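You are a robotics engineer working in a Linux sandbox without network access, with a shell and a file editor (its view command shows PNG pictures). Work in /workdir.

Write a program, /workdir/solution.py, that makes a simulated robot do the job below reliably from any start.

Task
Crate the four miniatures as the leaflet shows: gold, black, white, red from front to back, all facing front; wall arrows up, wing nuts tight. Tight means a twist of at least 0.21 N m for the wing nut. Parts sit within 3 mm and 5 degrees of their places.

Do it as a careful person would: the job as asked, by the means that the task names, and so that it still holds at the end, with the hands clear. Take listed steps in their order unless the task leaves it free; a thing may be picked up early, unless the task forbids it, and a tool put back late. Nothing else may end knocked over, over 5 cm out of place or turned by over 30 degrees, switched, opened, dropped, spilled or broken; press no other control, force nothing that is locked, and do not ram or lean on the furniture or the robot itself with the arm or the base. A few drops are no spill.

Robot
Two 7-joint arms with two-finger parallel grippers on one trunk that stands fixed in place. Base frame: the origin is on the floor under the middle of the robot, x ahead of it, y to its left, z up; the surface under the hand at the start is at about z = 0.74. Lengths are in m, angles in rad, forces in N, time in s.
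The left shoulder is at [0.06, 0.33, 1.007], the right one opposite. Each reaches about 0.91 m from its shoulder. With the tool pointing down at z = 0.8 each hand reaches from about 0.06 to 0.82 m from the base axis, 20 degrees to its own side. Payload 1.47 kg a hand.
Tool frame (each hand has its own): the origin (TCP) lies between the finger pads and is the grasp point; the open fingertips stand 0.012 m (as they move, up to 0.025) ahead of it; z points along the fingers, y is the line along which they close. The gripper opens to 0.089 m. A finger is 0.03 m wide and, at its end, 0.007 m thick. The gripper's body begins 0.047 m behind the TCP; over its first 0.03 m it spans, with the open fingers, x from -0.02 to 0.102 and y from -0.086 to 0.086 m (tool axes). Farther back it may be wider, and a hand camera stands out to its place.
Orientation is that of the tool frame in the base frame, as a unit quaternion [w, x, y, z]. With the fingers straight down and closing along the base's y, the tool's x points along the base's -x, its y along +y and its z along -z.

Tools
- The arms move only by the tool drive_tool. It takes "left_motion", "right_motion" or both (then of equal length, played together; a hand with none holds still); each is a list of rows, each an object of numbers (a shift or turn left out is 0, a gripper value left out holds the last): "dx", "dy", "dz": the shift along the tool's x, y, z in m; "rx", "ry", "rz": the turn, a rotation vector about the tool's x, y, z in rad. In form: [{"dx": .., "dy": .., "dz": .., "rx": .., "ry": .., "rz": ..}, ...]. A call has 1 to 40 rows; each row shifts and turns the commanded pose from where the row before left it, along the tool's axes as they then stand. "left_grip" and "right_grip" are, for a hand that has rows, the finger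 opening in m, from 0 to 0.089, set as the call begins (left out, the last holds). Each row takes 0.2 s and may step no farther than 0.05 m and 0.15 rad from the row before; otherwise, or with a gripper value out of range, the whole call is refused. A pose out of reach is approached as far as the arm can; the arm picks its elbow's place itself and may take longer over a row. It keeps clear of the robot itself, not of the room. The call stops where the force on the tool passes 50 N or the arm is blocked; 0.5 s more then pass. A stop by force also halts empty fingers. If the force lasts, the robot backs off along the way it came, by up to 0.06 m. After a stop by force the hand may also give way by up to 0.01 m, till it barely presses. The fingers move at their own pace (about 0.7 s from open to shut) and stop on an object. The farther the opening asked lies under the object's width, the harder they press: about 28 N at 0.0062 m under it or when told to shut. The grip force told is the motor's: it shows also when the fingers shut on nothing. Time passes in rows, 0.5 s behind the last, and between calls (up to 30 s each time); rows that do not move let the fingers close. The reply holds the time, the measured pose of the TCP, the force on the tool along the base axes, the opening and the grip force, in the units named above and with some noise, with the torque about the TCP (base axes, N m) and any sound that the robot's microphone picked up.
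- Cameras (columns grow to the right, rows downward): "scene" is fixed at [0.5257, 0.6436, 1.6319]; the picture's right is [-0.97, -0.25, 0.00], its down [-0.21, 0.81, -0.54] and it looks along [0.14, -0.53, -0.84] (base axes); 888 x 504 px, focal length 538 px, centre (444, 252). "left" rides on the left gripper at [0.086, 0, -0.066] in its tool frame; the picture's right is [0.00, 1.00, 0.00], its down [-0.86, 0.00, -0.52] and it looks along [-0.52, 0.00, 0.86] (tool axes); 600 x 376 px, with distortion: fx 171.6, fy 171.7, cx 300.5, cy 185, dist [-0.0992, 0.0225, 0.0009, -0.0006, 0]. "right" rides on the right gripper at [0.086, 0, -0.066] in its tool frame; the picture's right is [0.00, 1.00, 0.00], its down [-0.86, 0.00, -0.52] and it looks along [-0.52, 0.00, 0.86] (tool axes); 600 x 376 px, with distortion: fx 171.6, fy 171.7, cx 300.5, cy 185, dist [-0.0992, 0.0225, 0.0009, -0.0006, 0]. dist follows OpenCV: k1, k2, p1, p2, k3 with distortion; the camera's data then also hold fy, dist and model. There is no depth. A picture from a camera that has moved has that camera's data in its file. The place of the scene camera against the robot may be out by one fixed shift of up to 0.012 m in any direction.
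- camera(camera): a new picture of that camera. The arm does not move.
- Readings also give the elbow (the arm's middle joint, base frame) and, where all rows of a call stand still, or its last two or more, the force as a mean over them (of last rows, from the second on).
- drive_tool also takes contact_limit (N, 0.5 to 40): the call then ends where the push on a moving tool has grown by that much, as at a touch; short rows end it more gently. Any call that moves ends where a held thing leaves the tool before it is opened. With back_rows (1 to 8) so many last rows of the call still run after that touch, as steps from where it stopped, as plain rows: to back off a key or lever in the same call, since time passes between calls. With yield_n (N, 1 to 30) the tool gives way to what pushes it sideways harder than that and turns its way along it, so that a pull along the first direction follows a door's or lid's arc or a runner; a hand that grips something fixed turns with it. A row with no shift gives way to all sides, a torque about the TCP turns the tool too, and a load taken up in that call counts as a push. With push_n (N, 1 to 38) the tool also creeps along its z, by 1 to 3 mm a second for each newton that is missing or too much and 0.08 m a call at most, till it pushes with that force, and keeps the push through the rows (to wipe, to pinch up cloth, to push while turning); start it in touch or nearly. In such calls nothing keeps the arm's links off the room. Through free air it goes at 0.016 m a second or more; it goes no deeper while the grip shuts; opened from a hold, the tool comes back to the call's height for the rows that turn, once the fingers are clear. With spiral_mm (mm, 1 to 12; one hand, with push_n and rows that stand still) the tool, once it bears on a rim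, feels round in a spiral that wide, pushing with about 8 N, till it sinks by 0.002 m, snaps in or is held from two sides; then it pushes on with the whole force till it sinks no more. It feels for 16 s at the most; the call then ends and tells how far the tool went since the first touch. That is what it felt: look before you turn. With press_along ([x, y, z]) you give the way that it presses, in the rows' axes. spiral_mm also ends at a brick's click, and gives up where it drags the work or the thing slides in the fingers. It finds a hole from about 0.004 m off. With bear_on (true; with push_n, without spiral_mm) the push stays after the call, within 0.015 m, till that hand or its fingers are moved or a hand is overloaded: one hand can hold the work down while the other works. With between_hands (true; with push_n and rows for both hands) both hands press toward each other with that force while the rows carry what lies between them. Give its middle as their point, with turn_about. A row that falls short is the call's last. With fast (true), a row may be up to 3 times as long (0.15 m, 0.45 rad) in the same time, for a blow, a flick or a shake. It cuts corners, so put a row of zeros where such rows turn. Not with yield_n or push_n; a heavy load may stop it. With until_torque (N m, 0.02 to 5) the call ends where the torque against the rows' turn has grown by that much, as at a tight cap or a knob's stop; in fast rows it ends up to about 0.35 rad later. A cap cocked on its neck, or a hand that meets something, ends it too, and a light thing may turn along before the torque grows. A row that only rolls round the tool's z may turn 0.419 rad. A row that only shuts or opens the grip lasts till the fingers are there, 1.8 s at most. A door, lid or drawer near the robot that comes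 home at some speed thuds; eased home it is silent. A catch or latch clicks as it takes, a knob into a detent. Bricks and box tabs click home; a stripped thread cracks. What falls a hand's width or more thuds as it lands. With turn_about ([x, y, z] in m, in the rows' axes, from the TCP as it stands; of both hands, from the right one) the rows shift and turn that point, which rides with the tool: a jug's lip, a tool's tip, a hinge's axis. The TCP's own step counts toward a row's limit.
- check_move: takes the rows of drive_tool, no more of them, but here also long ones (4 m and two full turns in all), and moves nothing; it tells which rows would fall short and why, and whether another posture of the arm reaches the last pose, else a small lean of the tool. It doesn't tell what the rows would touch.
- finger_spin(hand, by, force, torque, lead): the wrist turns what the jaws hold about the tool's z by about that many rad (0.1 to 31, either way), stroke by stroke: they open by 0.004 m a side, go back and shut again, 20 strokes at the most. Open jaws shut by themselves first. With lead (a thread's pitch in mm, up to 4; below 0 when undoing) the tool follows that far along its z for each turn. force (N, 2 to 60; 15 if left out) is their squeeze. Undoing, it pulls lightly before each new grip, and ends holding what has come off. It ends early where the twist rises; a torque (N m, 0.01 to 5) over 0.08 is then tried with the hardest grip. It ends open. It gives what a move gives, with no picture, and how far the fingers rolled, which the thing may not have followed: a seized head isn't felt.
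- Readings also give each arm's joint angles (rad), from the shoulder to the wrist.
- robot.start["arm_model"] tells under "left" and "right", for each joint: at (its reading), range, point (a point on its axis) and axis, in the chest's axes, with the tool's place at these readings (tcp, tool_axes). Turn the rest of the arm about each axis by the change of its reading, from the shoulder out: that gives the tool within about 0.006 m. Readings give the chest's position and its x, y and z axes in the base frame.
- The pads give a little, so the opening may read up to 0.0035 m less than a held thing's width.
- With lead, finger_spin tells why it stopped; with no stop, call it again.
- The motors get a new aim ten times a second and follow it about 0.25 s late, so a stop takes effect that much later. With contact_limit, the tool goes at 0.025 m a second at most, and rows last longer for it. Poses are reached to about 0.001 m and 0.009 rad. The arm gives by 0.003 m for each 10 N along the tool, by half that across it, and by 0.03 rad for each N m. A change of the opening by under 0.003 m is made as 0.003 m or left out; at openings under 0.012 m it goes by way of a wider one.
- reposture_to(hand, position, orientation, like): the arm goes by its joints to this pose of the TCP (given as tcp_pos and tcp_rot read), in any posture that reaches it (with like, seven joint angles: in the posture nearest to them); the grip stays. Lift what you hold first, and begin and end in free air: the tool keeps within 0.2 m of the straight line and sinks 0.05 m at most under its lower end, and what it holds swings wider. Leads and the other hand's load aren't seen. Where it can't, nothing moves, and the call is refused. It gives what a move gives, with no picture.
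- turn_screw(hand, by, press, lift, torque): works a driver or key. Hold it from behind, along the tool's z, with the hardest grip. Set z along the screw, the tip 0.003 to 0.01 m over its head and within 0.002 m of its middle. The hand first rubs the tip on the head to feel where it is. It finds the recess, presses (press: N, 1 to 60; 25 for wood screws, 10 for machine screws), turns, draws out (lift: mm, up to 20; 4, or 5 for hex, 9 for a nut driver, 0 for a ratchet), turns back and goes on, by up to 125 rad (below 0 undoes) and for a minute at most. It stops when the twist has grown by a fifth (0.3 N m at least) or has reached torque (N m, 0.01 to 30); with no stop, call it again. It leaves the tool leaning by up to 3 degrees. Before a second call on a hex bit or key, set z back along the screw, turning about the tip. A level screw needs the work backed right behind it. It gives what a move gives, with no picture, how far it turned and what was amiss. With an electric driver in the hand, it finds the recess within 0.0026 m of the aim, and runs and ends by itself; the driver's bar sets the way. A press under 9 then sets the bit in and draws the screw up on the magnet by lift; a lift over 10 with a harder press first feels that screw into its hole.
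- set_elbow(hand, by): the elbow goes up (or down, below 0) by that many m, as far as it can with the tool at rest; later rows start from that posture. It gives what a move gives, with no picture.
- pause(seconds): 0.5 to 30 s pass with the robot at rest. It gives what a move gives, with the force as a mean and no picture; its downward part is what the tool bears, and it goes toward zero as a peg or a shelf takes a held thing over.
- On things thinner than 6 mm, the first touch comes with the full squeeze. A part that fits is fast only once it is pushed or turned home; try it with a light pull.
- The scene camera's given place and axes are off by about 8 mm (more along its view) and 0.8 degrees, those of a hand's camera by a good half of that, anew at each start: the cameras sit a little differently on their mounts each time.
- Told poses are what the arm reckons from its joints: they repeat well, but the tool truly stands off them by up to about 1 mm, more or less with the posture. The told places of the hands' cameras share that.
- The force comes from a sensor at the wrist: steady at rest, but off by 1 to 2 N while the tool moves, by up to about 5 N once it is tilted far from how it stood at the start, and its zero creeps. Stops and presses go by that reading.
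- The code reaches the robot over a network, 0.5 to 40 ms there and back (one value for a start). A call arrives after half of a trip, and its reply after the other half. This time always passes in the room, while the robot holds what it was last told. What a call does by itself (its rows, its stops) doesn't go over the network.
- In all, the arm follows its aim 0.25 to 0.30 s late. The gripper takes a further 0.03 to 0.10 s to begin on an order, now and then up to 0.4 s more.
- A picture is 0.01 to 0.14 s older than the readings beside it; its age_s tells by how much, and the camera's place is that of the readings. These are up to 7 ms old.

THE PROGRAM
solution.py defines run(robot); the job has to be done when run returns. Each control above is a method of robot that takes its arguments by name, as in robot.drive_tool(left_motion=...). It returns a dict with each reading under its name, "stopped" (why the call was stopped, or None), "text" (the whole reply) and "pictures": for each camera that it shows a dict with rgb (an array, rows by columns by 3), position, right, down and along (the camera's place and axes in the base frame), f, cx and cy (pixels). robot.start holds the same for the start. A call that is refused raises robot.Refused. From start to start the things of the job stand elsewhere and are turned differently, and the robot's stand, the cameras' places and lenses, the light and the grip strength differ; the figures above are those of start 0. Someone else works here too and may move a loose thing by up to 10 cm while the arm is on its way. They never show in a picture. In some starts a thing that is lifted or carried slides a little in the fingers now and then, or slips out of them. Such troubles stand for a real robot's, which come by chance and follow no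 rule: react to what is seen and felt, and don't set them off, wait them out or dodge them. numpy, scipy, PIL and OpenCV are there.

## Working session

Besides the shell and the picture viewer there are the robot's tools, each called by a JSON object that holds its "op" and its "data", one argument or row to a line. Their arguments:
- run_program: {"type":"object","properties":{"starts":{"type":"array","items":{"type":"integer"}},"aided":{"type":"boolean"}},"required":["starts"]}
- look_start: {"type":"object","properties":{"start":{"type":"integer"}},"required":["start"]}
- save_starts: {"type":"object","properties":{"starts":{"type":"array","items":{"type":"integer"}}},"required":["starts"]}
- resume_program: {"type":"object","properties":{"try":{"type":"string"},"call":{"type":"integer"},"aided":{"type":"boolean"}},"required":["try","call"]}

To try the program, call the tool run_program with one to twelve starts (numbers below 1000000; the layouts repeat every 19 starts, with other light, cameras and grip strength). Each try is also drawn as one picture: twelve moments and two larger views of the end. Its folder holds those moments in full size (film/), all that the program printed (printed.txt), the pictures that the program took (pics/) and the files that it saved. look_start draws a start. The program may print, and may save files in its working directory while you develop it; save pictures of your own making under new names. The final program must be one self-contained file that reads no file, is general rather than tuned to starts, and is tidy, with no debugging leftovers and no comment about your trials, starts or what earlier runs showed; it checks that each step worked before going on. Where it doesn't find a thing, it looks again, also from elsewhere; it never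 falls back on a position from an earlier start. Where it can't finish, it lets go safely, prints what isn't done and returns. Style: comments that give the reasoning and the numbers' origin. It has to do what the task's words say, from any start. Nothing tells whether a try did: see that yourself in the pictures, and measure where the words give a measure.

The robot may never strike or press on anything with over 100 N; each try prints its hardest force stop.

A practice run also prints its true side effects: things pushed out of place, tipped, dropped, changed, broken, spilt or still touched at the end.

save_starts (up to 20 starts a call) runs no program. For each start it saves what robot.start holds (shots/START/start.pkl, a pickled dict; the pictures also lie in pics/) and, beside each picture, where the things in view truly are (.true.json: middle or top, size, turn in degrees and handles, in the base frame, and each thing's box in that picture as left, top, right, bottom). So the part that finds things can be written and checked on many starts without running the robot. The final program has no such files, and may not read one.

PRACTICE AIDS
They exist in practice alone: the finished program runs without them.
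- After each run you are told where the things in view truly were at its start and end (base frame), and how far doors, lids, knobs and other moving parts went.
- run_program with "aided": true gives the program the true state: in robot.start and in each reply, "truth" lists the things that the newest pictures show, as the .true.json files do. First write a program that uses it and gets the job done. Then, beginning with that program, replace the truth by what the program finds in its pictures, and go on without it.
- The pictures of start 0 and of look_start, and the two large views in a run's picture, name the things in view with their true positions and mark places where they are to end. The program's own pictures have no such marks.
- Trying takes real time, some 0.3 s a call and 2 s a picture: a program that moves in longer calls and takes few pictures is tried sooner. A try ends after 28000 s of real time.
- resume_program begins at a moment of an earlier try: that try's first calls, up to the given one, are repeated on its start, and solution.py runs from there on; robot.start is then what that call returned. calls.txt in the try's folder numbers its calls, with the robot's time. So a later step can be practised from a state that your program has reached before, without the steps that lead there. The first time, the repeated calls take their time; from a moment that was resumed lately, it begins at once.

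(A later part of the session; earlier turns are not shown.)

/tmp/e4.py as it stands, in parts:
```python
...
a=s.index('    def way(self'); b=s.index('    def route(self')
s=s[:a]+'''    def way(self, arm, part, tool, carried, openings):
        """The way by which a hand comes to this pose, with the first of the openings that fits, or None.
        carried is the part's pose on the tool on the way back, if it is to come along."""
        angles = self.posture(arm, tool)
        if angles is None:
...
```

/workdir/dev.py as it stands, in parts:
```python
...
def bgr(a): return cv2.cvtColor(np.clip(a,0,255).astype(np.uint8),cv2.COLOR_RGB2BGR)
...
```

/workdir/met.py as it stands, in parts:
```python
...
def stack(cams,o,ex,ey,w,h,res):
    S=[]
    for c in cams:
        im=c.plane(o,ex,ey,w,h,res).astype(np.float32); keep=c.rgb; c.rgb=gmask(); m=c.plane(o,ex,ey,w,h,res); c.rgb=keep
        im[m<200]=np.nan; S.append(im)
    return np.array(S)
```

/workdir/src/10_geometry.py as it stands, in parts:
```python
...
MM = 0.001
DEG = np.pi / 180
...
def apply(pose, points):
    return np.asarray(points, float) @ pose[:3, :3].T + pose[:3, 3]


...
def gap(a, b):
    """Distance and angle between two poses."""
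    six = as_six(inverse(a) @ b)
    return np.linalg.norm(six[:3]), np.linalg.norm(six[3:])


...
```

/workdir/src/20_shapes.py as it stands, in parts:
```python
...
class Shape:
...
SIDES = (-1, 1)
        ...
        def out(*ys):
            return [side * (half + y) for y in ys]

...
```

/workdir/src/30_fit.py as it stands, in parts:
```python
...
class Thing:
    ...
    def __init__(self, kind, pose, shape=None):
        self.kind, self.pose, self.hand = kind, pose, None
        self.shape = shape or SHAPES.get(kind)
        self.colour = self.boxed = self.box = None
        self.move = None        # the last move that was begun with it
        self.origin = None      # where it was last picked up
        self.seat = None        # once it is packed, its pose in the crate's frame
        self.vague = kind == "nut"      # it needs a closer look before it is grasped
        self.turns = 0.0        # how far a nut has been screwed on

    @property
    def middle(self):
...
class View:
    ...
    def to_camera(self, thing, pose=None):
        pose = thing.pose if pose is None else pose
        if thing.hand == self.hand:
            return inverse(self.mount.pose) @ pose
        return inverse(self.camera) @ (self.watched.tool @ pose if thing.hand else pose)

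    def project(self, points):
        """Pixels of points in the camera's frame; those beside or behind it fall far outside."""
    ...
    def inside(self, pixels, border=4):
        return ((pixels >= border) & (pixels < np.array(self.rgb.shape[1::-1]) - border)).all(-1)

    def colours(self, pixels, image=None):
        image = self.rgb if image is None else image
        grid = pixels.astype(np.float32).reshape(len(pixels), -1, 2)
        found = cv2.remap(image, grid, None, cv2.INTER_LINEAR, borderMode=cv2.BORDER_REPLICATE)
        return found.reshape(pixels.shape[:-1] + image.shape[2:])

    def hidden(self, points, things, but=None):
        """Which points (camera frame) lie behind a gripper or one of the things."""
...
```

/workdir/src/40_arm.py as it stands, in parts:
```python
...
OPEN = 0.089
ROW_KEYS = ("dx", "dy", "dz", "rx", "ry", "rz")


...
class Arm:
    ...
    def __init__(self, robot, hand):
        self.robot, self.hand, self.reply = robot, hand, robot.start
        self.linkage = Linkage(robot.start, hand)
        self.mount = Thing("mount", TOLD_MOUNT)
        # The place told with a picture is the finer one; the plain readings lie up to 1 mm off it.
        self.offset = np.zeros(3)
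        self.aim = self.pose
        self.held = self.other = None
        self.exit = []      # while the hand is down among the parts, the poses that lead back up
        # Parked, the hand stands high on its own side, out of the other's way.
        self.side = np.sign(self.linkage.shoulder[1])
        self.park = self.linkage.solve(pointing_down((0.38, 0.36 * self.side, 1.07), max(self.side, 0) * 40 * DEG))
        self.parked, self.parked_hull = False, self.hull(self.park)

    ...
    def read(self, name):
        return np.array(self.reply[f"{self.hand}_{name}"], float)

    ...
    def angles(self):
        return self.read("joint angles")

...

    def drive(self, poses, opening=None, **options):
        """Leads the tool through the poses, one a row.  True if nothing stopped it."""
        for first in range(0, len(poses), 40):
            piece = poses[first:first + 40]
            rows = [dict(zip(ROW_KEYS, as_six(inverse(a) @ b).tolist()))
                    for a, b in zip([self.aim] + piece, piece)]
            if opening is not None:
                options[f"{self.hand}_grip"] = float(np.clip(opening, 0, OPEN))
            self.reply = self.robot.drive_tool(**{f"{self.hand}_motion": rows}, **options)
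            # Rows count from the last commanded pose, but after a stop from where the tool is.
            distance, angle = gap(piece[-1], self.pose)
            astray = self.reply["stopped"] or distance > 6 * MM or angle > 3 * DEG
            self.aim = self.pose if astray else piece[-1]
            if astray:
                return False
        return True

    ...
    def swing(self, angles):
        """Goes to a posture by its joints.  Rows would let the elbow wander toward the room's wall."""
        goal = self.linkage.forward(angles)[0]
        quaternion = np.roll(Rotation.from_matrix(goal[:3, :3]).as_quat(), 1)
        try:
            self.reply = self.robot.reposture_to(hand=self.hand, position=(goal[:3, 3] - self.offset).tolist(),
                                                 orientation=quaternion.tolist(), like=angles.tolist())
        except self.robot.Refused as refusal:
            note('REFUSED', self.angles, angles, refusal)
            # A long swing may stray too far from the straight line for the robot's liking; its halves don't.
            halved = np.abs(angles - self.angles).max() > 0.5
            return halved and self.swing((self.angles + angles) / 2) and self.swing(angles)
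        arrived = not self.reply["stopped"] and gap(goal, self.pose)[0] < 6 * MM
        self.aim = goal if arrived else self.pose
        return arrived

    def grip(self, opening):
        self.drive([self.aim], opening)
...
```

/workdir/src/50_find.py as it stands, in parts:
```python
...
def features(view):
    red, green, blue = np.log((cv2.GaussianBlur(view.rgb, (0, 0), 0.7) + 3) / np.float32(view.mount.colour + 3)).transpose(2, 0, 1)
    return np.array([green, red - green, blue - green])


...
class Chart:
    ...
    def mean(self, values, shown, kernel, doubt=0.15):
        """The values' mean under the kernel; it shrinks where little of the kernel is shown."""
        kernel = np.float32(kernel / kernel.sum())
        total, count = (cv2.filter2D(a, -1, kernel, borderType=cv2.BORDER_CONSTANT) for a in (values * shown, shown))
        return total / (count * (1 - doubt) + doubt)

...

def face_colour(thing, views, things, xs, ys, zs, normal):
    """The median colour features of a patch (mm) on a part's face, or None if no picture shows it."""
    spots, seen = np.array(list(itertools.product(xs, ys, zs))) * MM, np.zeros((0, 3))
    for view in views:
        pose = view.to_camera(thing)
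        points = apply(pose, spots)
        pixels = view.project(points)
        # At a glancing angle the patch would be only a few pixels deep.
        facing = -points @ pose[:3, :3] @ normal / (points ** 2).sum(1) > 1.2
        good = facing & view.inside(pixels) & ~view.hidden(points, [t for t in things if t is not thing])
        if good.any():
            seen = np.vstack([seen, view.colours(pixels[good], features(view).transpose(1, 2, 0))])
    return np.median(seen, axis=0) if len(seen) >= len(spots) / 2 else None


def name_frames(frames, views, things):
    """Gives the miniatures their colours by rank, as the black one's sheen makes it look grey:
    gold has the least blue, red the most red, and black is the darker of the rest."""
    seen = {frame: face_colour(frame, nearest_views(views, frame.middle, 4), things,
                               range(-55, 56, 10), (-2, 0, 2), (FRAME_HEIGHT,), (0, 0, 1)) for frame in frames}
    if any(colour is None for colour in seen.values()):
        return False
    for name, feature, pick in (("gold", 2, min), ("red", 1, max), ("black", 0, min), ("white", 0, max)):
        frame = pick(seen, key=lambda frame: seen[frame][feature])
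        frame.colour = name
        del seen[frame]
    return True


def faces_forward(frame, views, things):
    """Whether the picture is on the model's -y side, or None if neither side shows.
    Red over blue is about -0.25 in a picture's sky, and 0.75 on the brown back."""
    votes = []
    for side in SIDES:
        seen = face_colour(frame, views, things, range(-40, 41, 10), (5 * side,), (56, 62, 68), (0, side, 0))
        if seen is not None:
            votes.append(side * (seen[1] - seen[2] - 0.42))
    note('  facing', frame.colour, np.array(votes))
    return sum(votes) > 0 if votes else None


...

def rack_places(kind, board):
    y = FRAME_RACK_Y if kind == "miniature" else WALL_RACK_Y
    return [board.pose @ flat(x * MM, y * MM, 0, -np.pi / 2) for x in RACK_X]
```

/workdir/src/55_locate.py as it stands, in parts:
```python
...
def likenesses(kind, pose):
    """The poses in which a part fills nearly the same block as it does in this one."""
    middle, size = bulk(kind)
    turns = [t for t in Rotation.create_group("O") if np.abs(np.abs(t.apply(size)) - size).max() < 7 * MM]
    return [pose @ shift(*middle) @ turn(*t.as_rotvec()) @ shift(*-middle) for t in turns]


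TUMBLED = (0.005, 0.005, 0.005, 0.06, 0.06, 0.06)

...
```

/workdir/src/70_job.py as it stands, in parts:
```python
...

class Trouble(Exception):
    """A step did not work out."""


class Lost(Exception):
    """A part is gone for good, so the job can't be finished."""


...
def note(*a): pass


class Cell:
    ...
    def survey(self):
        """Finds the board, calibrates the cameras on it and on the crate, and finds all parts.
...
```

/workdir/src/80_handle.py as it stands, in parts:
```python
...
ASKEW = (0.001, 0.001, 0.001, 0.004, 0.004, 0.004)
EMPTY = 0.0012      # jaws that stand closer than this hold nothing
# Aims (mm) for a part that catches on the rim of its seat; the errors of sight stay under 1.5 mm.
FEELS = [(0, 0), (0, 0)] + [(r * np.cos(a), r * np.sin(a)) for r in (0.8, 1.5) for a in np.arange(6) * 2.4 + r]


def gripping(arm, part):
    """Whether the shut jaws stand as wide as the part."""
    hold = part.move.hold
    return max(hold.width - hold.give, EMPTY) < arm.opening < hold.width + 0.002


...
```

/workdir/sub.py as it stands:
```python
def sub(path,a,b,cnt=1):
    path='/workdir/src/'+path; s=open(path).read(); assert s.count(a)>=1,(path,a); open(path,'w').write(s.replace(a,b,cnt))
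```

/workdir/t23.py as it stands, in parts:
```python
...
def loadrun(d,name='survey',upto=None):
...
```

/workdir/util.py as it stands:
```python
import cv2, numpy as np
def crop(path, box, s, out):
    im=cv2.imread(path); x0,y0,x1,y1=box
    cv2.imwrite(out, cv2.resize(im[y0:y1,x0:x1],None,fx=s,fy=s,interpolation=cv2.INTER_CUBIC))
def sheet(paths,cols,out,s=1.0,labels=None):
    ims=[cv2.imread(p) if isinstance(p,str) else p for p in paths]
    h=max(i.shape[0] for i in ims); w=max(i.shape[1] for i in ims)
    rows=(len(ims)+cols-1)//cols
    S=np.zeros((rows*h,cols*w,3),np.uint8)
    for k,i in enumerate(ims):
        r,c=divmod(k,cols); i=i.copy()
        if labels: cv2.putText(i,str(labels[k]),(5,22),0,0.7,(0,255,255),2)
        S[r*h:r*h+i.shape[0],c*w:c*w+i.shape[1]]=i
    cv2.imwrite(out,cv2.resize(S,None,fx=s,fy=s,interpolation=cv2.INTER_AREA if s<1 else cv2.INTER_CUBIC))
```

```bash
cd /workdir && cat lg.sh tr.sh; ./tr.sh 023 4 170 2>&1 | head -90
```

```text
#!/bin/bash
# lg.sh RUN PATTERN N [width]: log from first match on
awk "/$2/{f=1} f" runs/$1/log.txt | sed 's/cpu *[0-9.]*//; s/array//g; s/  */ /g; s/stopped in row/STOP/' | cut -c1-${4:-150} | head -${3:-30}
#!/bin/bash
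# tr.sh PREFIX: troubles per run
for d in runs/$1*; do echo "== ${d#runs/} $(grep -o 'TOUCH.*' $d/log.txt | cut -c1-26)"; grep -E "TROUBLE|SOUGHT|FLIPPED|Error|go failed|HOME|NO ASIDE|fork blocked|feel \(np" $d/log.txt | sed 's/cpu *[0-9.]*//; s/array//g; s/np.float64//g; s/  */ /g; s/\[None, None\]//; s/\.[0-9]* / /g' | cut -c1-${3:-125} | head -${2:-8}; done
== 023_start54 TOUCH rise 0.43 z 749.13 2
 277 NO ASIDE batten [([498.47, 84.75, 755.13])]
 545 TROUBLE the blue comb is not where it should be ["stopped in row 3 (left hand): the force on the tool changed by as much as was asked; the commanded pose now lies on
 563 SOUGHT blue comb [681 -44 761.12] (([681.61, -43.82, 761.07]), ([-0 , -0.02, 1 ])) [65, 66, 67, 68]
 642 TROUBLE the blue comb is not where it should be [None, "stopped in row 3 (right hand): the force on the tool changed by as much as was asked; the commanded pose now 
== 023_start55 TOUCH rise 0.75 z 748.64 3
2049 HOME [ -0 0 -1 -2 0 -30.88]
2070 HOME [ -1 -1 -1 -1 -0 -32.63]
== 023_start56 TOUCH rise 0.61 z 748.55 2
 965 TROUBLE the batten has left the fingers ['stopped in row 4 (left hand): the held thing left the tool; the commanded pose is now the measured one', None] [0.0, 0.0344
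 981 SOUGHT batten [437 -36 753.89] (([437.79, -36.88, 754.06]), ([0., 0., 1.])) [118, 119, 120, 121]
1120 feel ((0.6204527028081998), (-0.5050133102978573))
1613 TROUBLE the nut doesn't go in  [0.0028, 0.0459]
== 023_start57 
== 023_start60 TOUCH rise 1.55 z 748.84 3
 133 TROUBLE the black comb has left the fingers [None, 'stopped in row 7 (right hand): the held thing left the tool; the commanded pose is now the measured one'] [0.0888
 142 SOUGHT black comb [ 341 -149 761.46] (([ 341.63, -149.52, 760.92]), ([ 0., -0., 1.])) [24, 25, 26, 27]
 265 feel ((-0.7986358206358025), (-0.04669931474206407))
 610 TROUBLE the blue comb has left the fingers [None, 'stopped in row 19 (right hand): the held thing left the tool; the commanded pose is now the measured one'] [0.0224
== 023_start62 TOUCH rise 0.45 z 748.79 2
1285 TROUBLE the nut is not where it should be  [0.032, 0.0191]
1299 SOUGHT nut [ 327 -220 757.98] (([ 327.41, -228.29, 754 ]), ([-0.11, 0.99, -0.12])) [154, 155, 156, 157]
1309 TROUBLE the nut is not where it should be  [0.032, 0.0191]
1323 SOUGHT nut [ 327 -228 754 ] (([ 326.68, -220.16, 757.64]), ([-0., -0., 1.])) [161, 162, 163, 164]
== 023_start64 TOUCH rise 0.63 z 748.60 3
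 285 TROUBLE the miniature has left the fingers ['stopped in row 5 (left hand): the held thing left the tool; the commanded pose is now the measured one', None] [0.0, 0.0
 297 SOUGHT miniature [536 219 793.67] None [33, 34, 35, 36]
== 023_start65 TOUCH rise 0.53 z 748.25 3
 222 NO ASIDE batten [([275.36, 224.37, 754.25])]
 382 TROUBLE the miniature has left the fingers ['stopped in row 6 (left hand): the held thing left the tool; the commanded pose is now the measured one', None] [0.0, 0.0
 398 SOUGHT miniature [306 220 793 ] (([307.56, 220.08, 792 ]), ([0 , 0.01, 1 ])) [51, 52, 53, 54]
 534 TROUBLE the blue comb is not where it should be [None, "stopped in row 4 (right hand): the force on the tool changed by as much as was asked; the commanded pose now 
== 023_start66 TOUCH rise 1.00 z 749.04 2
 411 go failed left [ 0 0 0 0 -0 1 -1.19] [ 0 0 0 0 -0 1 -1.21] stopped (left hand): the held thing left the tool; the commanded pose is now the measured one
 414 TROUBLE the miniature has left the fingers  [0.0, 0.032]
 425 SOUGHT miniature [747 269 794.44] None [41, 42, 43, 44]
== 023_start67 TOUCH rise 0.92 z 749.09 2
1004 go failed right [ 0 0 0 1 -0 0 -0.98] [ 0 -0 0 2 -1 1 2.36] None
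1007 go failed right [ 0 0 0 1 -0 0 -0.98] [ 0 -0 0 2 -1 1 2.36] None
1278 TROUBLE the right hand was stopped on its way down [None, 'stopped in row 35 (right hand): the held thing left the tool; the commanded pose is now the measured one']
1293 SOUGHT nut [ 456 -258 755.89] (([ 411.55, -157.38, 753.52]), ([ 0.16, 0.95, -0.28])) [145, 146, 147, 148]
== 023_start69 
== 023_start72 TOUCH rise 0.77 z 748.49 2
 212 SOUGHT black comb [446 -74 762.74] (([447.15, -86.21, 760 ]), ([-0., -0., 1.])) [25, 26, 27, 28]
1213 TROUBLE the nut is not where it should be  [0.032, 0.046]
1225 SOUGHT nut [ 410 -134 761.16] (([ 383.73, -142.61, 757.71]), ([ 0 , -0.01, 1 ])) [146, 147, 148, 149]
1308 feel ((-0.7986358206358025), (-0.04669931474206407))
```

```bash
cd /workdir && cat t15.py t17.py t23.py t29.py t32.py sub.py
```

```text
# offline planning test: t15.py RUNDIR... (uses survey.pkl)
from t14 import *
exec(open('src/x_dev.py').read().replace("with open('log.txt','a') as f: print(","print(").replace(",file=f)",")").replace("Arm.view=_v",""))
import dev; dev.note=lambda *a: print(*a) if a[0][0]!=' ' and a[0] not in('SAVE','HOME') and (V or a[0]!='MOVE') else None
V=os.environ.get('V')
def cell(i,path):
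    r=R(); r.start=pickle.load(open('shots/%d/start.pkl'%(i%19),'rb')); c=Packer(r); restore(c,path); return c
class Dry(Packer):
    def pick(s,p,m): s.p=p; p.move=m
    def set_down(s,arm,goal,way): s.p.pose=goal if abs(goal[2,2]-.94)>.02 or s.p.kind!='nut' else flat(*goal[:2,3],s.board.pose[2,3],yaw_of(goal))
    def look_closer(s,p): p.vague=False; bed(p,s.board)
    def leave(s,*a): return True
    def survey(s): pass
    def refine(s,*a): pass
    def touch_mat(s): pass
    def seek(s,p):
        r=90*round(np.arctan2(*p.pose[2,1:3])/(np.pi/2)-.01*np.sign(p.pose[2,1])); p.pose=flat(*p.middle[:2],s.board.pose[2,3],yaw_of(p.pose))@resting(p.kind,r)[0]
    def look_at(s,*a): return []
    def follow_crate(s,*a): pass
    def start_thread(s,*a): pass
    def screw_down(s,p): pass
    def persist(s,f,*a): return f(*a)
    def insert(s,p,m,seat):
        a=m.arm; a.held=p; p.hand=a.hand; p.pose=inverse(m.hold.pose)
        low=a.linkage.solve(m.target.poses[0],m.target.angles); th=np.vstack([a.hull(m.target.angles),a.hull(low)]); pt=apply(m.goal,(0,0,(ENTRY[p.kind]-LET_GO[p.kind])*MM))
        for q in itertools.islice(s.room.watch_postures(a.other,pt,th),4):
            r=s.room.route(a.other,a.other.park,q,[(gripper_shape(.04),np.eye(4))],a.hull(m.target.angles))
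            if r: break
        else: print('   NO WATCH',p.kind)
        a.held=p.hand=None; p.seat=seat; s.arrange()
    def drag(s,p,g):
        m=s.room.best_move(p,p.pose,[g@p.seat]); print('   drag',m and (m.arm.hand,m.hold.cost,m.source.opening,len(m.source.poses),len(m.target.poses))); s.arrange([s.crate],[g])
if __name__=='__main__':
  for d in sys.argv[1:]:
    c=cell(int(d.split('start')[1]),d+'/survey.pkl'); c.__class__=Dry; print('layout',d); t0=time.time()
    for t,k in zip(c.parts('miniature'),('black','red','gold','white')): t.colour=k
    if d[-2:]=='45': c.parts('nut')[3].pose=flat(.5849,-.4033,.74,-1.7)@resting('nut',90)[0]
    for t in c.things:
        if t.kind in GRIPS or t.kind=='crate': bed(t,c.board)
    try: c.pack()
    except Exception as e: print('  FAIL',len(c.done),repr(e) if isinstance(e,Trouble) else traceback.format_exc()[-300:])
    print('cpu %.0f'%(time.time()-t0))
# show views of a run: python t17.py RUNDIR n[:x0,y0,x1,y1] ...
from dev import *
d=sys.argv[1]; ims=[]
for n in sys.argv[2:]:
    n,*b=n.split(':'); e=pickle.load(open('%s/views/%03d.pkl'%(d,int(n)),'rb')); im=bgr(e['rgb'])
    if b: x0,y0,x1,y1=map(int,b[0].split(',')); im=cv2.resize(im[y0:y1,x0:x1],None,fx=600/(x1-x0),fy=600/(x1-x0),interpolation=cv2.INTER_CUBIC)
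    ims.append(im)
sheet(ims,2,'v/a.png',1,[a.split(':')[0] for a in sys.argv[2:]])
from dev import *
def loadrun(d,name='survey',upto=None):
    s=pickle.load(open(d+'/%s.pkl'%name,'rb')); M={h:Thing('mount',s['mounts'][h][0]) for h in s['mounts']}
    for h in M: M[h].colour=s['mounts'][h][1]
    T=[]
    for e in s['things']:
        t=Thing(e['kind'],e['pose']); t.hand,t.colour,t.seat=e['hand'],e['colour'],e['seat']; T.append(t)
    def view(n):
        e=pickle.load(open('%s/views/%03d.pkl'%(d,n),'rb')); v=mkview(e,M[e['h']]); v.n=n; return v
    return s,M,T,view
if __name__=='__main__':
  for d in sorted(glob.glob('runs/022_*')):
    s,M,T,view=loadrun(d); V=[view(n) for n in range(2,14)]
    B,C=[[t for t in T if t.kind==k][0] for k in('board','crate')]
    z0=B.pose[2,3]; out=[]
    for h in ('left','right'):
        W=[v for v in V if v.hand==h]; f0=W[0].focal.copy(); P=[t.pose for t in T]+[M[h].pose]; row=[]
        for k in (0.99,1,1.01):
            for t,p in zip(T+[M[h]],P): t.pose=p
            for v in W: v.focal=f0*k
            sup=fit(W,[C,B]+[v.gripper for v in W],{C:LEVEL,B:LEVEL,M[h]:MOUNT_SLACK},T,(3,2,2))
            row+=['%.1f/%.1f %.3f'%(B.pose[2,3]*1e3-749,C.pose[2,3]*1e3-749,(sup[0][0]+sup[1][0])/2)]
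        for t,p in zip(T+[M[h]],P): t.pose=p
        out.append(h[0]+' f%.1f '%f0[0]+' | '.join(row))
    print(d[-2:],'%.1f'%(z0*1e3-749),*out)
from t28 import *
import dev
dev.note=lambda *a: print(*a) if os.environ.get('V') or 'try' not in a[0] else None
def case(r):
    if r[-1] in 'abcdefg':
        s,T,V=loaddrop(glob.glob('runs/%s*start%s/drop_%s.pkl'%(r[:3],r[4:-1],r[-1]))[0]); return s['kind'],T,V,s['dropped'][:3,3],s
    d='runs/023_start'+r; s,M,T,view=loadrun(d,'end'); L=[l for l in open(d+'/log.txt') if 'SOUGHT' in l][-1]
    n=eval(L[L.rindex('['):]); return 'miniature',T,[view(k) for k in n],np.array([.57,.22,.8] if r=='64' else [.69,.09,.8]),s
if __name__=='__main__':
    ims=[];L=[]
    for r in sys.argv[1:]:
        kind,T,V,near,s=case(r); t0=time.time(); print(r,kind,end=' '); p=locate(kind,V,T,near); print('      %.1f s'%(time.time()-t0))
        if p:
            s['found']=p.pose; pickle.dump(p.pose,open('v/found_%s.pkl'%r,'wb')); v=V[0]; u=v.pixels(p.middle).clip((80,70),(520,306))
            ims.append(draw(v,[p],T+[p],2,(u[0]-80,u[1]-70,u[0]+80,u[1]+70))[:278,:318]); L.append(r)
    sheet(ims,4,'v/a.png',1,L)
from t15 import *
from t29 import case
def setup(r):
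    kind,T,V,near,s=case(r); n=int(r[4:6] if r[-1].isalpha() else r)
    c=cell(n,glob.glob('runs/%s*start%s/drop_%s.pkl'%(r[:3],r[4:-1],r[-1]))[0] if r[-1].isalpha() else 'runs/023_start%s/end.pkl'%r)
    p=Thing(kind,pickle.load(open('v/found_%s.pkl'%r,'rb'))); c.things.append(p); return c,p
if __name__=='__main__':
  t0=time.time(); print(len(plate_holds('miniature')),time.time()-t0)
  for r in sys.argv[1:]:
    c,p=setup(r)
    for q in range(4):
        t0=time.time(); goals=[k@turn(z=y)@standing(p.kind,q) for k in rack_places(p.kind,c.board) for y in (0,np.pi)]
        goals=[g for g in goals if c.room.clearance([(p.shape,g)],[p,c.board],.01)>.002]
        m=c.room.best_move(p,p.pose,goals,plate_holds(p.kind))
        print(r,q,len(goals),'%.0fs'%(time.time()-t0),m and (m.arm.hand,'%.1f'%m.hold.cost,len(m.hold.stages),'z',m.source.poses[0][:3,2],'open %.3f'%m.source.opening,apply(m.hold.pose,(0,0,.024))*1e3))
def sub(path,a,b,cnt=1):
    path='/workdir/src/'+path; s=open(path).read(); assert s.count(a)>=1,(path,a); open(path,'w').write(s.replace(a,b,cnt))
```

```bash
cd /workdir && grep -h -o "TIGHT after.*" runs/02[123]_*/log.txt | sort | uniq -c | sort -k4 -n | tr '\n' ';' | cut -c1-900; echo; grep -h "PLACED" runs/023_*/log.txt | awk '{for(i=1;i<=NF;i++) if($i=="off"){k=$(i-1); d=$(i+1); a=$(i+3); n[k]++; if(d>m[k])m[k]=d; if(a>b[k])b[k]=a; s[k]+=d}} END{for(k in n) print k,n[k],"mean",s[k]/n[k],"max",m[k],b[k]}'; python t25.py 023 2>&1 | cut -c1-170 | head -30; cat t28.py dev.py | cut -c1-220
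```

```text
      2 TIGHT after 5.67 turns;      4 TIGHT after 5.68 turns;      4 TIGHT after 5.69 turns;      5 TIGHT after 5.70 turns;      1 TIGHT after 6.02 turns;      1 TIGHT after 6.04 turns;      1 TIGHT after 6.06 turns;

batten 14 mean 1.01429 max 2.0 4.5
lid 7 mean 1.3 max 1.5 0.4
miniature 35 mean 1.07714 max 3.0 0.9
comb 37 mean 0.924324 max 3.7 1.7
wall 30 mean 1.36 max 3.4 2.0
conf 54  410.6 miniature [  0.62 158.    -4.34   0.14   0.22   8.91  -0.49   1.1 ]
hand 54  430.7 miniature [  0.61 121.     1.94  -0.24  11.34  -0.68  13.04  -2.19]
hand 54  437.7 miniature [  0.5  318.     3.55  -0.27  11.53  -3.59  13.3   -1.98]
hand 54  600.6 blue comb [  0.88 277.    -0.18  -0.11   3.01  -1.28  -0.29   0.73]
hand 54  605.5 blue comb [  0.86 296.     0.6   -0.13   6.18  -1.3  -42.44   1.95]
hand 55 2074.7 nut [  0.75 165.     0.05   0.28 134.48  -5.41  18.96   1.6 ]
hand 56  125.6 black comb [  0.69 180.    -0.8    0.     3.31  -0.06 -17.    -0.2 ]
conf 56  398.7 miniature [  0.63 136.     3.15   1.26  -0.02   3.22  -0.21   0.35]
hand 56  419.1 miniature [  0.68 116.    -1.31  -0.57   4.79  -4.39 -93.91  -1.57]
hand 56  426.3 miniature [  0.56 280.    -4.36  -0.5    7.68  -3.26  -4.13  -4.34]
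hand 56  653.6 wall [  0.75 198.    -0.9   -0.16   3.57  -0.81   1.71   0.89]
hand 56  656.9 wall [  0.71 240.    -0.88   0.03   3.89   0.25   1.26  -0.87]
hand 56 1111.9 batten [  0.77 307.    -1.01  -0.03  -1.21   2.02 101.36  -0.47]
hand 56 2680.4 nut [    0.73   164.       0.56    -0.54   134.45   -36.35    -6.22 -3141.3 ]
hand 60  453.7 miniature [  0.7  296.     0.44   0.07   5.06   0.9   15.88  -2.19]
hand 65  330.2 miniature [  0.8  127.     0.88   0.93  -2.71   7.    -7.29   1.01]
hand 65  340.2 miniature [  0.7  294.    -0.82  -0.01   4.56  -0.96   0.77  -1.  ]
hand 65  439.1 miniature [  0.64 277.     0.29   0.44   2.61  -0.29 -13.04   4.17]
hand 65  842.6 wall [  0.8  202.    -0.25  -0.04   4.04   1.44  -0.69  -1.15]
hand 65  846.2 wall [  0.76 247.    -0.09  -0.32   3.75  -1.32  -3.48   2.33]
conf 65 1725.3 nut [  0.51 176.    -0.69   0.     1.63   0.18 -42.61  -0.03]
conf 65 2070.7 nut [  0.54 178.     1.16  -0.07   1.72   0.51  25.99   0.03]
conf 65 2326.4 nut [  0.46 151.    -0.45   0.55   0.07  -0.1   -0.03   3.95]
conf 65 2366.8 nut [  0.44 152.    -0.9    0.18   0.02  -0.08  -0.03  51.34]
hand 66  123.1 black comb [  0.71 180.     0.46  -0.07   4.99   0.31 -22.01  -1.41]
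hand 66  131.7 black comb [  0.75 320.     0.79  -0.12   4.33  -1.22  -9.73  -3.79]
hand 66  352.1 miniature [ 0.88 56.   -0.18  0.34  3.03  2.15 36.62  2.7 ]
hand 66  362.1 miniature [  0.68 237.    -0.03   0.11   5.29   2.82  -8.28   2.98]
hand 67  233.9 miniature [  0.7   99.     1.44  -0.24  -0.68  -1.21 -37.84   1.14]
hand 67  241.2 miniature [  0.67 280.     0.23  -0.68   6.7   -2.77  -6.03   5.7 ]
from t23 import *
def loaddrop(p):
    d,name=os.path.split(p); s,M,T,view=loadrun(d,name[:-4]); return s,T,[view(n) for n in s['views']]
if __name__=='__main__':
    ims=[];L=[]
    for a in sys.argv[1:]:
        r,k=a.split(':'); s,T,V=loaddrop(glob.glob('runs/%s*start%s/drop_%s.pkl'%(r[:3],r[4:6],r[6]))[0])
        for j in k: ims.append(bgr(V[int(j)].rgb)); L.append(r+' '+j)
    sheet(ims,3,'v/a.png',0.8,L)
import pickle,glob,os,sys,time,json
src=''.join(open(f).read() for f in sorted(glob.glob('/workdir/src/[1-9]*_*.py')))
exec(compile(src,'solution','exec'))
from util import sheet
np.set_printoptions(precision=2,suppress=True,linewidth=170)
def cam_pose(p):
    R=np.array([p['right'],p['down'],p['along']],float).T; u,_,vt=np.linalg.svd(R)
    T=np.eye(4); T[:3,:3]=u@vt; T[:3,3]=p['position']; return T
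def tcp_pose(l,h):
    q=l[h+'_tcp_rot']; T=np.eye(4); T[:3,:3]=Rotation.from_quat([*q[1:],q[0]]).as_matrix(); T[:3,3]=l[h+'_tcp_pos']; return T
def bgr(a): return cv2.cvtColor(np.clip(a,0,255).astype(np.uint8),cv2.COLOR_RGB2BGR)
def draw(view,targets,things,s=3,box=None,col=(0,255,255)):
    im=cv2.resize(bgr(view.rgb),None,fx=s,fy=s,interpolation=cv2.INTER_CUBIC)
    for t in targets:
        ch=view.edge_points(t,things); uv=(view.project(apply(view.to_camera(t),t.shape.points[ch]))+.5)*s-.5
        for u in uv: cv2.circle(im,(int(u[0]*16),int(u[1]*16)),int(9*max(1,s/3)),col,-1,cv2.LINE_AA,4)
    if box: im=im[int(box[1]*s):int(box[3]*s),int(box[0]*s):int(box[2]*s)]
    return im
def edge_report(views,thing,things,minn=25,reach=2):
    """per edge: 3D offset (mm) that best explains the residuals"""
    acc={}
    for v in views:
        t=v.gripper if thing is None else thing
        g=Edges(v,t,things,reach)
        if not len(g.points): continue
        e,w,sl,_=g.misfit(1.2); own=sl@v.to_camera(t)[:3,:3]
        for k in np.unique(t.shape.edge[g.chosen]):
            m=t.shape.edge[g.chosen]==k; a=acc.setdefault(k,[np.zeros((3,3)),np.zeros(3),0,0])
            a[0]+=own[m].T@(own[m]*w[m,None]); a[1]+=own[m].T@(e[m]*w[m]); a[2]+=m.sum(); a[3]+=w[m].sum()
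    out=[]
    for k,(H,b,n,w) in sorted(acc.items()):
        if n<minn: continue
        H=H+np.eye(3)*1e6; d=-np.linalg.solve(H,b); P=t.shape.points[t.shape.edge==k]
        out.append((P.mean(0)*1e3,t.shape.along[t.shape.edge==k][0],d*1e3,np.sqrt(np.diag(np.linalg.inv(H)))*1e3,n,w/n))
    return out
RUNS={int(d.split('start')[1])%19:d for d in sorted(glob.glob('/workdir/runs/009_*')+glob.glob('/workdir/runs/010_*')+glob.glob('/workdir/runs/011_*'))}
def mkview(e,mount):
    v=View(dict(rgb=e['rgb'],f=e['focal'][0],fy=e['focal'][1],cx=e['centre'][0]+.5,cy=e['centre'][1]+.5,dist=e['lens']),e['h'],mount,e['tool'],e['opening']); v.tag=e['tag']; return v
def load(i):
    M={h:Thing('mount',TOLD_MOUNT.copy()) for h in ('left','right')}
    return [mkview(e,M[e['h']]) for e in pickle.load(open(RUNS[i]+'/log.pkl','rb'))],M
def truth(i):
    T={}
    for f in glob.glob('/workdir/shots/%d/pics/*.true.json'%i):
        for t in json.load(open(f))['things']: T[(t['name'],tuple(t['centre']))]=t
    return list(T.values())
def true_board(i):
    g=[t for t in truth(i) if t['name'].startswith('gold')][0]; return flat(g['centre'][0]-.04,g['centre'][1]-.185,.749,0)
```

```bash
cd /workdir && cat > t33.py <<'E'
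from t23 import *
ims=[];L=[]
for d in ('runs/023_start55','runs/023_start62'):
    s,M,T,view=loadrun(d); V=[view(n) for n in range(2,17)]
    for t in [t for t in T if t.kind=='miniature']:
        for side in (-1,1):
            X,Z=np.meshgrid(np.arange(-66,66,.5),np.arange(90,0,-.5)); P=np.stack([X,0*X+(6.6 if side>0 else -2),Z],-1)*MM; best=(0,None)
            for v in V:
                pose=v.to_camera(t); q=apply(pose,P); f=-(q@pose[:3,:3]@np.array([0,side,0]))/(q**2).sum(-1); px=v.project(q)
                hid=v.hidden(q[::6,::6].reshape(-1,3),[u for u in T if u is not t]); sc=f.mean()*(1-hid.mean())**2*v.inside(px).mean()
                if sc>best[0]: best=(sc,v.colours(px))
            ims.append(bgr(best[1]) if best[1] is not None else np.zeros((180,264,3),np.uint8)); L.append('%s %d %.1f'%(t.colour,side,best[0]))
sheet(ims,4,'v/a.png',1,L)
E
python t33.py
```

```text
(no output)
```

View /workdir/v/a.png

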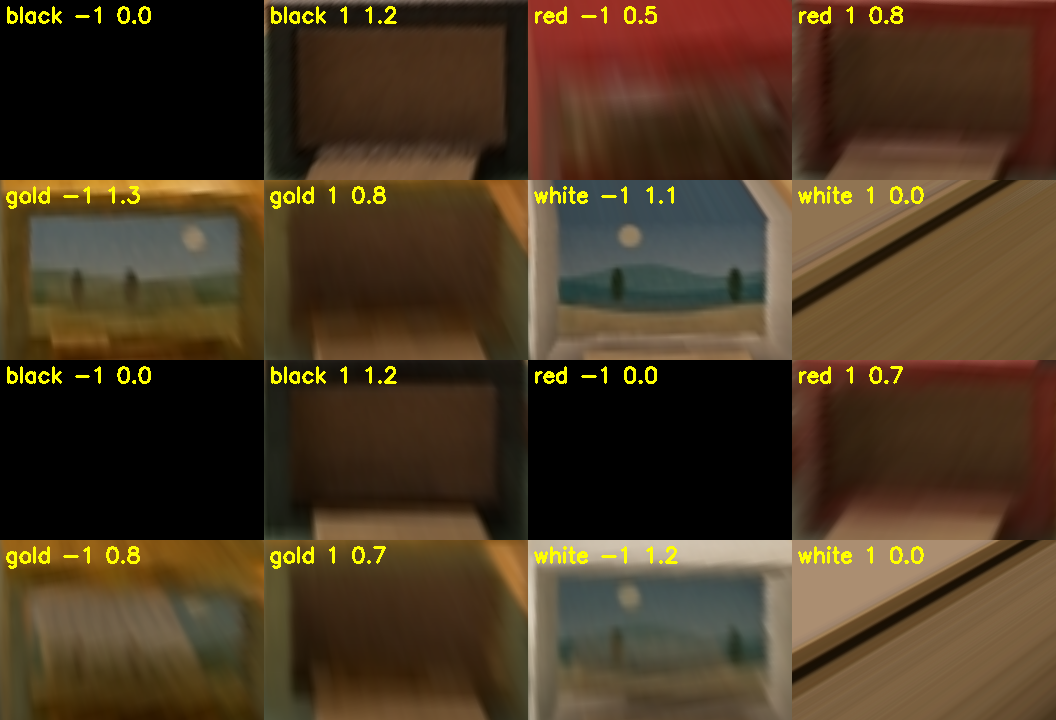

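```bash
cd /workdir && cat > t33.py <<'E'
from t23 import *
ims=[];L=[]
for d in ('runs/023_start55','runs/023_start62','runs/023_start72'):
  for k,col in zip((2,3,4,5),('red','white','black','gold')):
    s,M,T,view=loadrun(d,'step%d'%k); v=view(s['n']-1); t=[t for t in T if t.colour==col][0]
    X,Z=np.meshgrid(np.arange(-66,66,.5),np.arange(90,0,-.5)); P=np.stack([X,0*X-2,Z],-1)*MM
    pose=v.to_camera(t); q=apply(pose,P); f=(q@pose[:3,:3]@np.array([0,1,0]))/(q**2).sum(-1); px=v.project(q)
    ims.append(bgr(v.colours(px)*1.5)); L.append('%.1f'%f.mean())
sheet(ims,4,'v/a.png',1,L)
E
python t33.py
```

```text
(no output)
```

View /workdir/v/a.png

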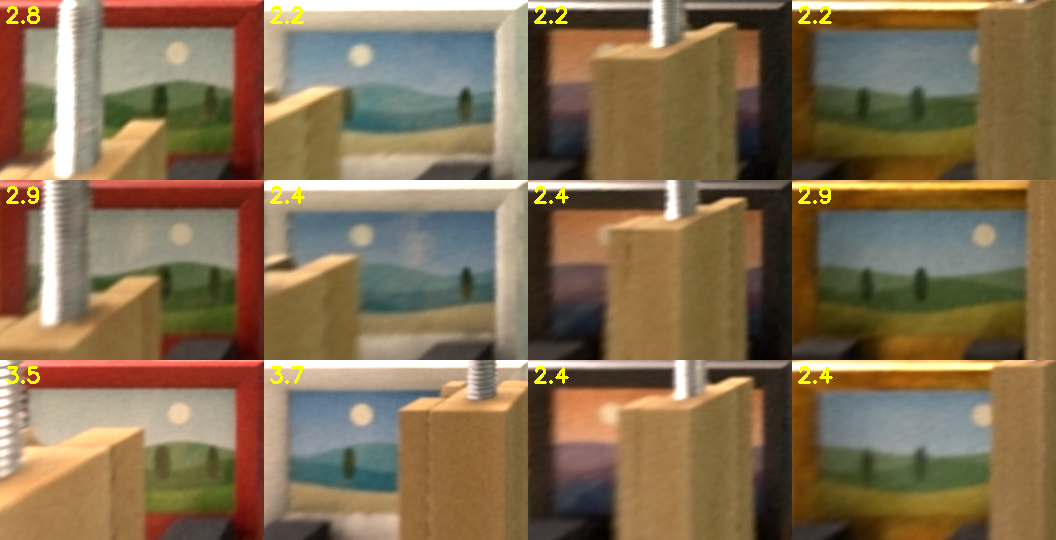

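```bash
cd /workdir && cp -r src bak/src_024 && cat > e1.py <<'E'
from sub import sub
import re
# ---- fit: Thing
sub('30_fit.py','''        self.origin = None      # where it was last picked up
        self.seat = None        # once it is packed, its pose in the crate's frame
        self.vague = kind == "nut"      # it needs a closer look before it is grasped
''','''        self.origin = None      # where it was last picked up
        self.seat = None        # once it is packed, its pose in the crate's frame
        self.step = None        # the leaflet's step for which it was last packed
        self.vague = kind == "nut"      # it needs another look before it is grasped
        self.stray = False      # it has fallen, and rests on other things or the wrong way up
''')
# ---- arm
sub('40_arm.py','''ROW_KEYS = ("dx", "dy", "dz", "rx", "ry", "rz")
''','''EMPTY = 0.0012      # jaws that stand closer than this hold nothing
ROW_KEYS = ("dx", "dy", "dz", "rx", "ry", "rz")


class Trouble(Exception):
    """A step did not work out."""
''')
sub('40_arm.py','''    def drive(self, poses, opening=None, **options):''','''    def arrive(self, reply, goal):
        """Takes in a move's reply.  True if nothing stopped it."""
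        self.reply = self.other.reply = reply
        distance, angle = gap(goal, self.pose)
        arrived = not reply["stopped"] and distance < 6 * MM and angle < 3 * DEG
        # Rows count from the last commanded pose, but after a stop from where the tool is.
        self.aim = goal if arrived else self.pose
        for arm in (self, self.other):
            if arm.held and (arm.opening < EMPTY or arm is self and "left the tool" in (reply["stopped"] or "")):
                arm.slipped = True
                raise Trouble(f"the {arm.held.kind} has left the fingers")
        return arrived

    def drive(self, poses, opening=None, **options):''')
sub('40_arm.py','''            self.reply = self.robot.drive_tool(**{f"{self.hand}_motion": rows}, **options)
            # Rows count from the last commanded pose, but after a stop from where the tool is.
            distance, angle = gap(piece[-1], self.pose)
            astray = self.reply["stopped"] or distance > 6 * MM or angle > 3 * DEG
            self.aim = self.pose if astray else piece[-1]
            if astray:
                return False
''','''            if not self.arrive(self.robot.drive_tool(**{f"{self.hand}_motion": rows}, **options), piece[-1]):
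                return False
''')
sub('40_arm.py','''        try:
            self.reply = self.robot.reposture_to(hand=self.hand, position=(goal[:3, 3] - self.offset).tolist(),
                                                 orientation=quaternion.tolist(), like=angles.tolist())
''','''        self.parked = False
        try:
            return self.arrive(self.robot.reposture_to(hand=self.hand, position=(goal[:3, 3] - self.offset).tolist(),
                                                       orientation=quaternion.tolist(), like=angles.tolist()), goal)
''')
sub('40_arm.py','''        arrived = not self.reply["stopped"] and gap(goal, self.pose)[0] < 6 * MM
        self.aim = goal if arrived else self.pose
        return arrived

    def grip''','''
    def grip''')
sub('40_arm.py','''        self.held = self.other = None
''','''        self.held = self.other = None
        self.slipped = False
''')
sub('70_job.py','''class Trouble(Exception):
    """A step did not work out."""


class Lost''','''class Lost''')
sub('80_handle.py','''EMPTY = 0.0012      # jaws that stand closer than this hold nothing
''','')
# ---- orientation
s=open('src/50_find.py').read()
a=s.index('def face_colour'); b=s.index('def name_frames')
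s=s[:a]+'''def face_features(thing, view, things, spots, normal):
    """The colour features at spots (mm) on a part's face; NaN where the picture doesn't show them."""
    pose = view.to_camera(thing)
    points = apply(pose, np.reshape(spots, (-1, 3)) * MM)
    pixels = view.project(points)
    # At a glancing angle the face would be only a few pixels deep.
    facing = -points @ pose[:3, :3] @ normal / (points ** 2).sum(1) > 1.2
    shown = facing & view.inside(pixels) & ~view.hidden(points, [t for t in things if t is not thing])
    return np.where(shown[:, None], view.colours(pixels, features(view).transpose(1, 2, 0)), np.nan)


def face_colour(thing, views, things, xs, ys, zs, normal):
    """The median colour features of a patch (mm) on a part's face, or None if no picture shows it."""
    spots = list(itertools.product(xs, ys, zs))
    seen = np.vstack([face_features(thing, view, things, spots, normal) for view in views] + [np.zeros((0, 3))])
    return np.nanmedian(seen, axis=0) if np.isfinite(seen[:, 0]).sum() >= len(spots) / 2 else None


'''+s[b:]
a=s.index('def faces_forward'); b=s.index('def rack_places')
s=s[:a]+'''def frame_evidence(frame, views, things):
    """How well the pictures bear out that a miniature is this way round.  Each landscape has a sun 63 mm up, which
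    outshines the sky round it by 0.15 to 0.6.  The back is plain, where sky and hills differ in hue by over 0.15."""
    halo = [(0, 0, 0)] + [(10 * np.cos(a), 0, 10 * np.sin(a)) for a in np.arange(8) * np.pi / 4]
    spots, sun = np.array(list(itertools.product(range(-40, 41, 2), (-2,), (61, 63, 65))))[:, None] + halo, 0.0
    for view in views:
        light = (face_features(frame, view, things, spots, (0, -1, 0)) @ (1, 1 / 3, 1 / 3)).reshape(len(spots), -1)
        sun = np.nanmax(np.r_[sun, light[:, 0] - light[:, 1:].max(1)])
    low, high = (face_colour(frame, views, things, range(-40, 41, 10), (6.6,), zs, (0, 1, 0)) for zs in ((26, 30, 34), (56, 60, 64)))
    return sun * (sun > 0.08) + (0 if low is None or high is None else np.clip(0.12 - np.linalg.norm((low - high)[1:]), -0.05, 0.05))


def wall_evidence(wall, views, things):
    """How well the pictures bear out that a wall is this way up.  On both faces the arrows stand on a red bar
    35 mm over the lower edge; the same spot under the upper edge is bare, and less red by about 0.3."""
    patches = [[face_colour(wall, views, things, (-4, 0, 4), (2.5 * side,), zs, (0, side, 0))
                for zs in ((34, 35, 36), (76, 77, 78))] for side in SIDES]
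    return sum(low[1] - high[1] for low, high in patches if low is not None and high is not None)


'''+s[b:]
open('src/50_find.py','w').write(s)
sub('55_locate.py','''TUMBLED = (''','''def orient(plate, views, things):
    """Gives a miniature or a wall that one of its likenesses which the pictures bear out best.
    False if they leave that open; in doubt it stays as it was, but right way up."""
    before, scores = plate.pose, []
    poses = likenesses(plate.kind, before)
    for plate.pose in poses:
        evidence = (frame_evidence if plate.kind == "miniature" else wall_evidence)(plate, views, things)
        scores.append(evidence + 0.02 * plate.pose[2, 2] - 0.002 * gap(before, plate.pose)[1])
    plate.pose = poses[np.argmax(scores)]
    note('   orient', plate.kind, plate.colour, np.round(scores, 2), 'turned' * int(gap(before, plate.pose)[1] > 1))
    return max(scores) > 0.1


TUMBLED = (''')
E
python e1.py && cat > t34.py <<'E'
from t23 import *
import dev; dev.note=lambda *a: print(a[2] or 'wall',a[3],a[4],end='; ')
for d in sorted(glob.glob('runs/023_*'))[:12]:
    if not os.path.exists(d+'/survey.pkl'): continue
    s,M,T,view=loadrun(d); V=[view(n) for n in range(2,min(17,s['n']))]; print('\n',d[-2:],end=' ')
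    for t in T:
        if t.kind in ('miniature','wall'): orient(t,V,T)
E
python t34.py | sed 's/  */ /g; s/\[ /[/g; s/0\././g'
```

```text
 54 black [-.03 .02 .01 .07] ; red [-.03 .02 .01 .07] ; gold [-.03 -.03 .01 .13] ; white [-.08 -.03 -.04 .02] ; wall [-.26 -.26 .25 .26] ; wall [-.27 -.27 .26 .27] ; wall [-.03 -.03 .01 .02] ; wall [-.54 -.54 .53 .54] ; 
 55 black [-.03 .02 .01 .07] ; red [-.03 .02 .01 .07] ; gold [-.03 -.03 .01 .21] ; white [-.08 -.03 -.04 .02] ; wall [-.45 -.45 .43 .44] ; wall [-.4 -.4 .38 .39] ; wall [-.03 -.03 .01 .02] ; wall [-.81 -.81 .8 .81] ; 
 56 black [-.03 .02 .01 .07] ; red [-.03 .02 .01 .07] ; gold [-.03 -.03 .01 .18] ; white [-.08 -.03 -.04 .19] ; wall [-.32 -.32 .31 .32] ; wall [-.31 -.31 .29 .3 ] ; wall [-.38 -.38 .37 .37] ; wall [-.69 -.69 .68 .69] ; 
 60 black [-.03 .02 .01 .07] ; red [-.03 .02 .01 .07] ; gold [-.03 -.03 .01 .02] ; white [-.03 -.03 .01 .02] ; wall [-.25 -.25 .24 .25] ; wall [-.3 -.3 .29 .29] ; wall [-.03 -.03 .01 .02] ; wall [-.03 -.03 .01 .02] ; 
 62 black [-.03 .02 .01 .07] ; red [-.03 .02 .01 .07] ; gold [-.03 -.03 .01 .02] ; white [-.03 -.03 .01 .29] ; wall [-.28 -.28 .26 .27] ; wall [-.34 -.34 .32 .33] ; wall [-.03 -.03 .01 .02] ; wall [-.03 -.03 .01 .02] ; 
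 64 black [-.03 .02 .01 .07] ; red [-.03 .02 .01 .07] ; gold [-.08 -.03 -.04 .2 ] ; white [-.08 -.03 -.04 .34] ; wall [-.41 -.41 .4 .4 ] ; wall [-.4 -.4 .39 .39] ; wall [-.48 -.48 .46 .47] ; wall [-.89 -.89 .88 .88] ; 
 65 black [-.03 .02 .1 .07] turned; red [-.03 .02 .01 .07] ; gold [-.03 -.03 .01 .02] ; white [-.03 -.03 .01 .15] ; wall [-.22 -.22 .21 .21] ; wall [-.24 -.24 .23 .24] ; wall [-.03 -.03 .01 .02] ; wall [-.03 -.03 .01 .02] ; 
 66 black [-.03 .02 .01 .07] ; red [-.03 .02 .01 .07] ; gold [-.03 -.03 .01 .2 ] ; white [-.08 -.03 -.04 .26] ; wall [-.37 -.37 .36 .37] ; wall [-.36 -.36 .35 .35] ; wall [-.46 -.46 .44 .45] ; wall [-.75 -.75 .74 .74] ; 
 67 black [-.03 .02 .01 .07] ; red [-.03 .02 .01 .07] ; gold [-.08 -.03 -.04 .2 ] ; white [-.08 -.03 -.04 .33] ; wall [-.36 -.36 .35 .35] ; wall [-.38 -.38 .37 .38] ; wall [-.48 -.48 .47 .47] ; wall [-.65 -.65 .63 .64] ; 
 72 black [-.03 .02 .01 .07] ; red [-.03 .02 .01 .07] ; gold [-.08 -.03 -.04 .22] ; white [-.08 -.03 -.04 .3 ] ; wall [-.29 -.29 .28 .29] ; wall [-.32 -.32 .3 .31] ; wall [-.39 -.39 .38 .38] ; wall [-.72 -.72 .71 .71] ; 
```

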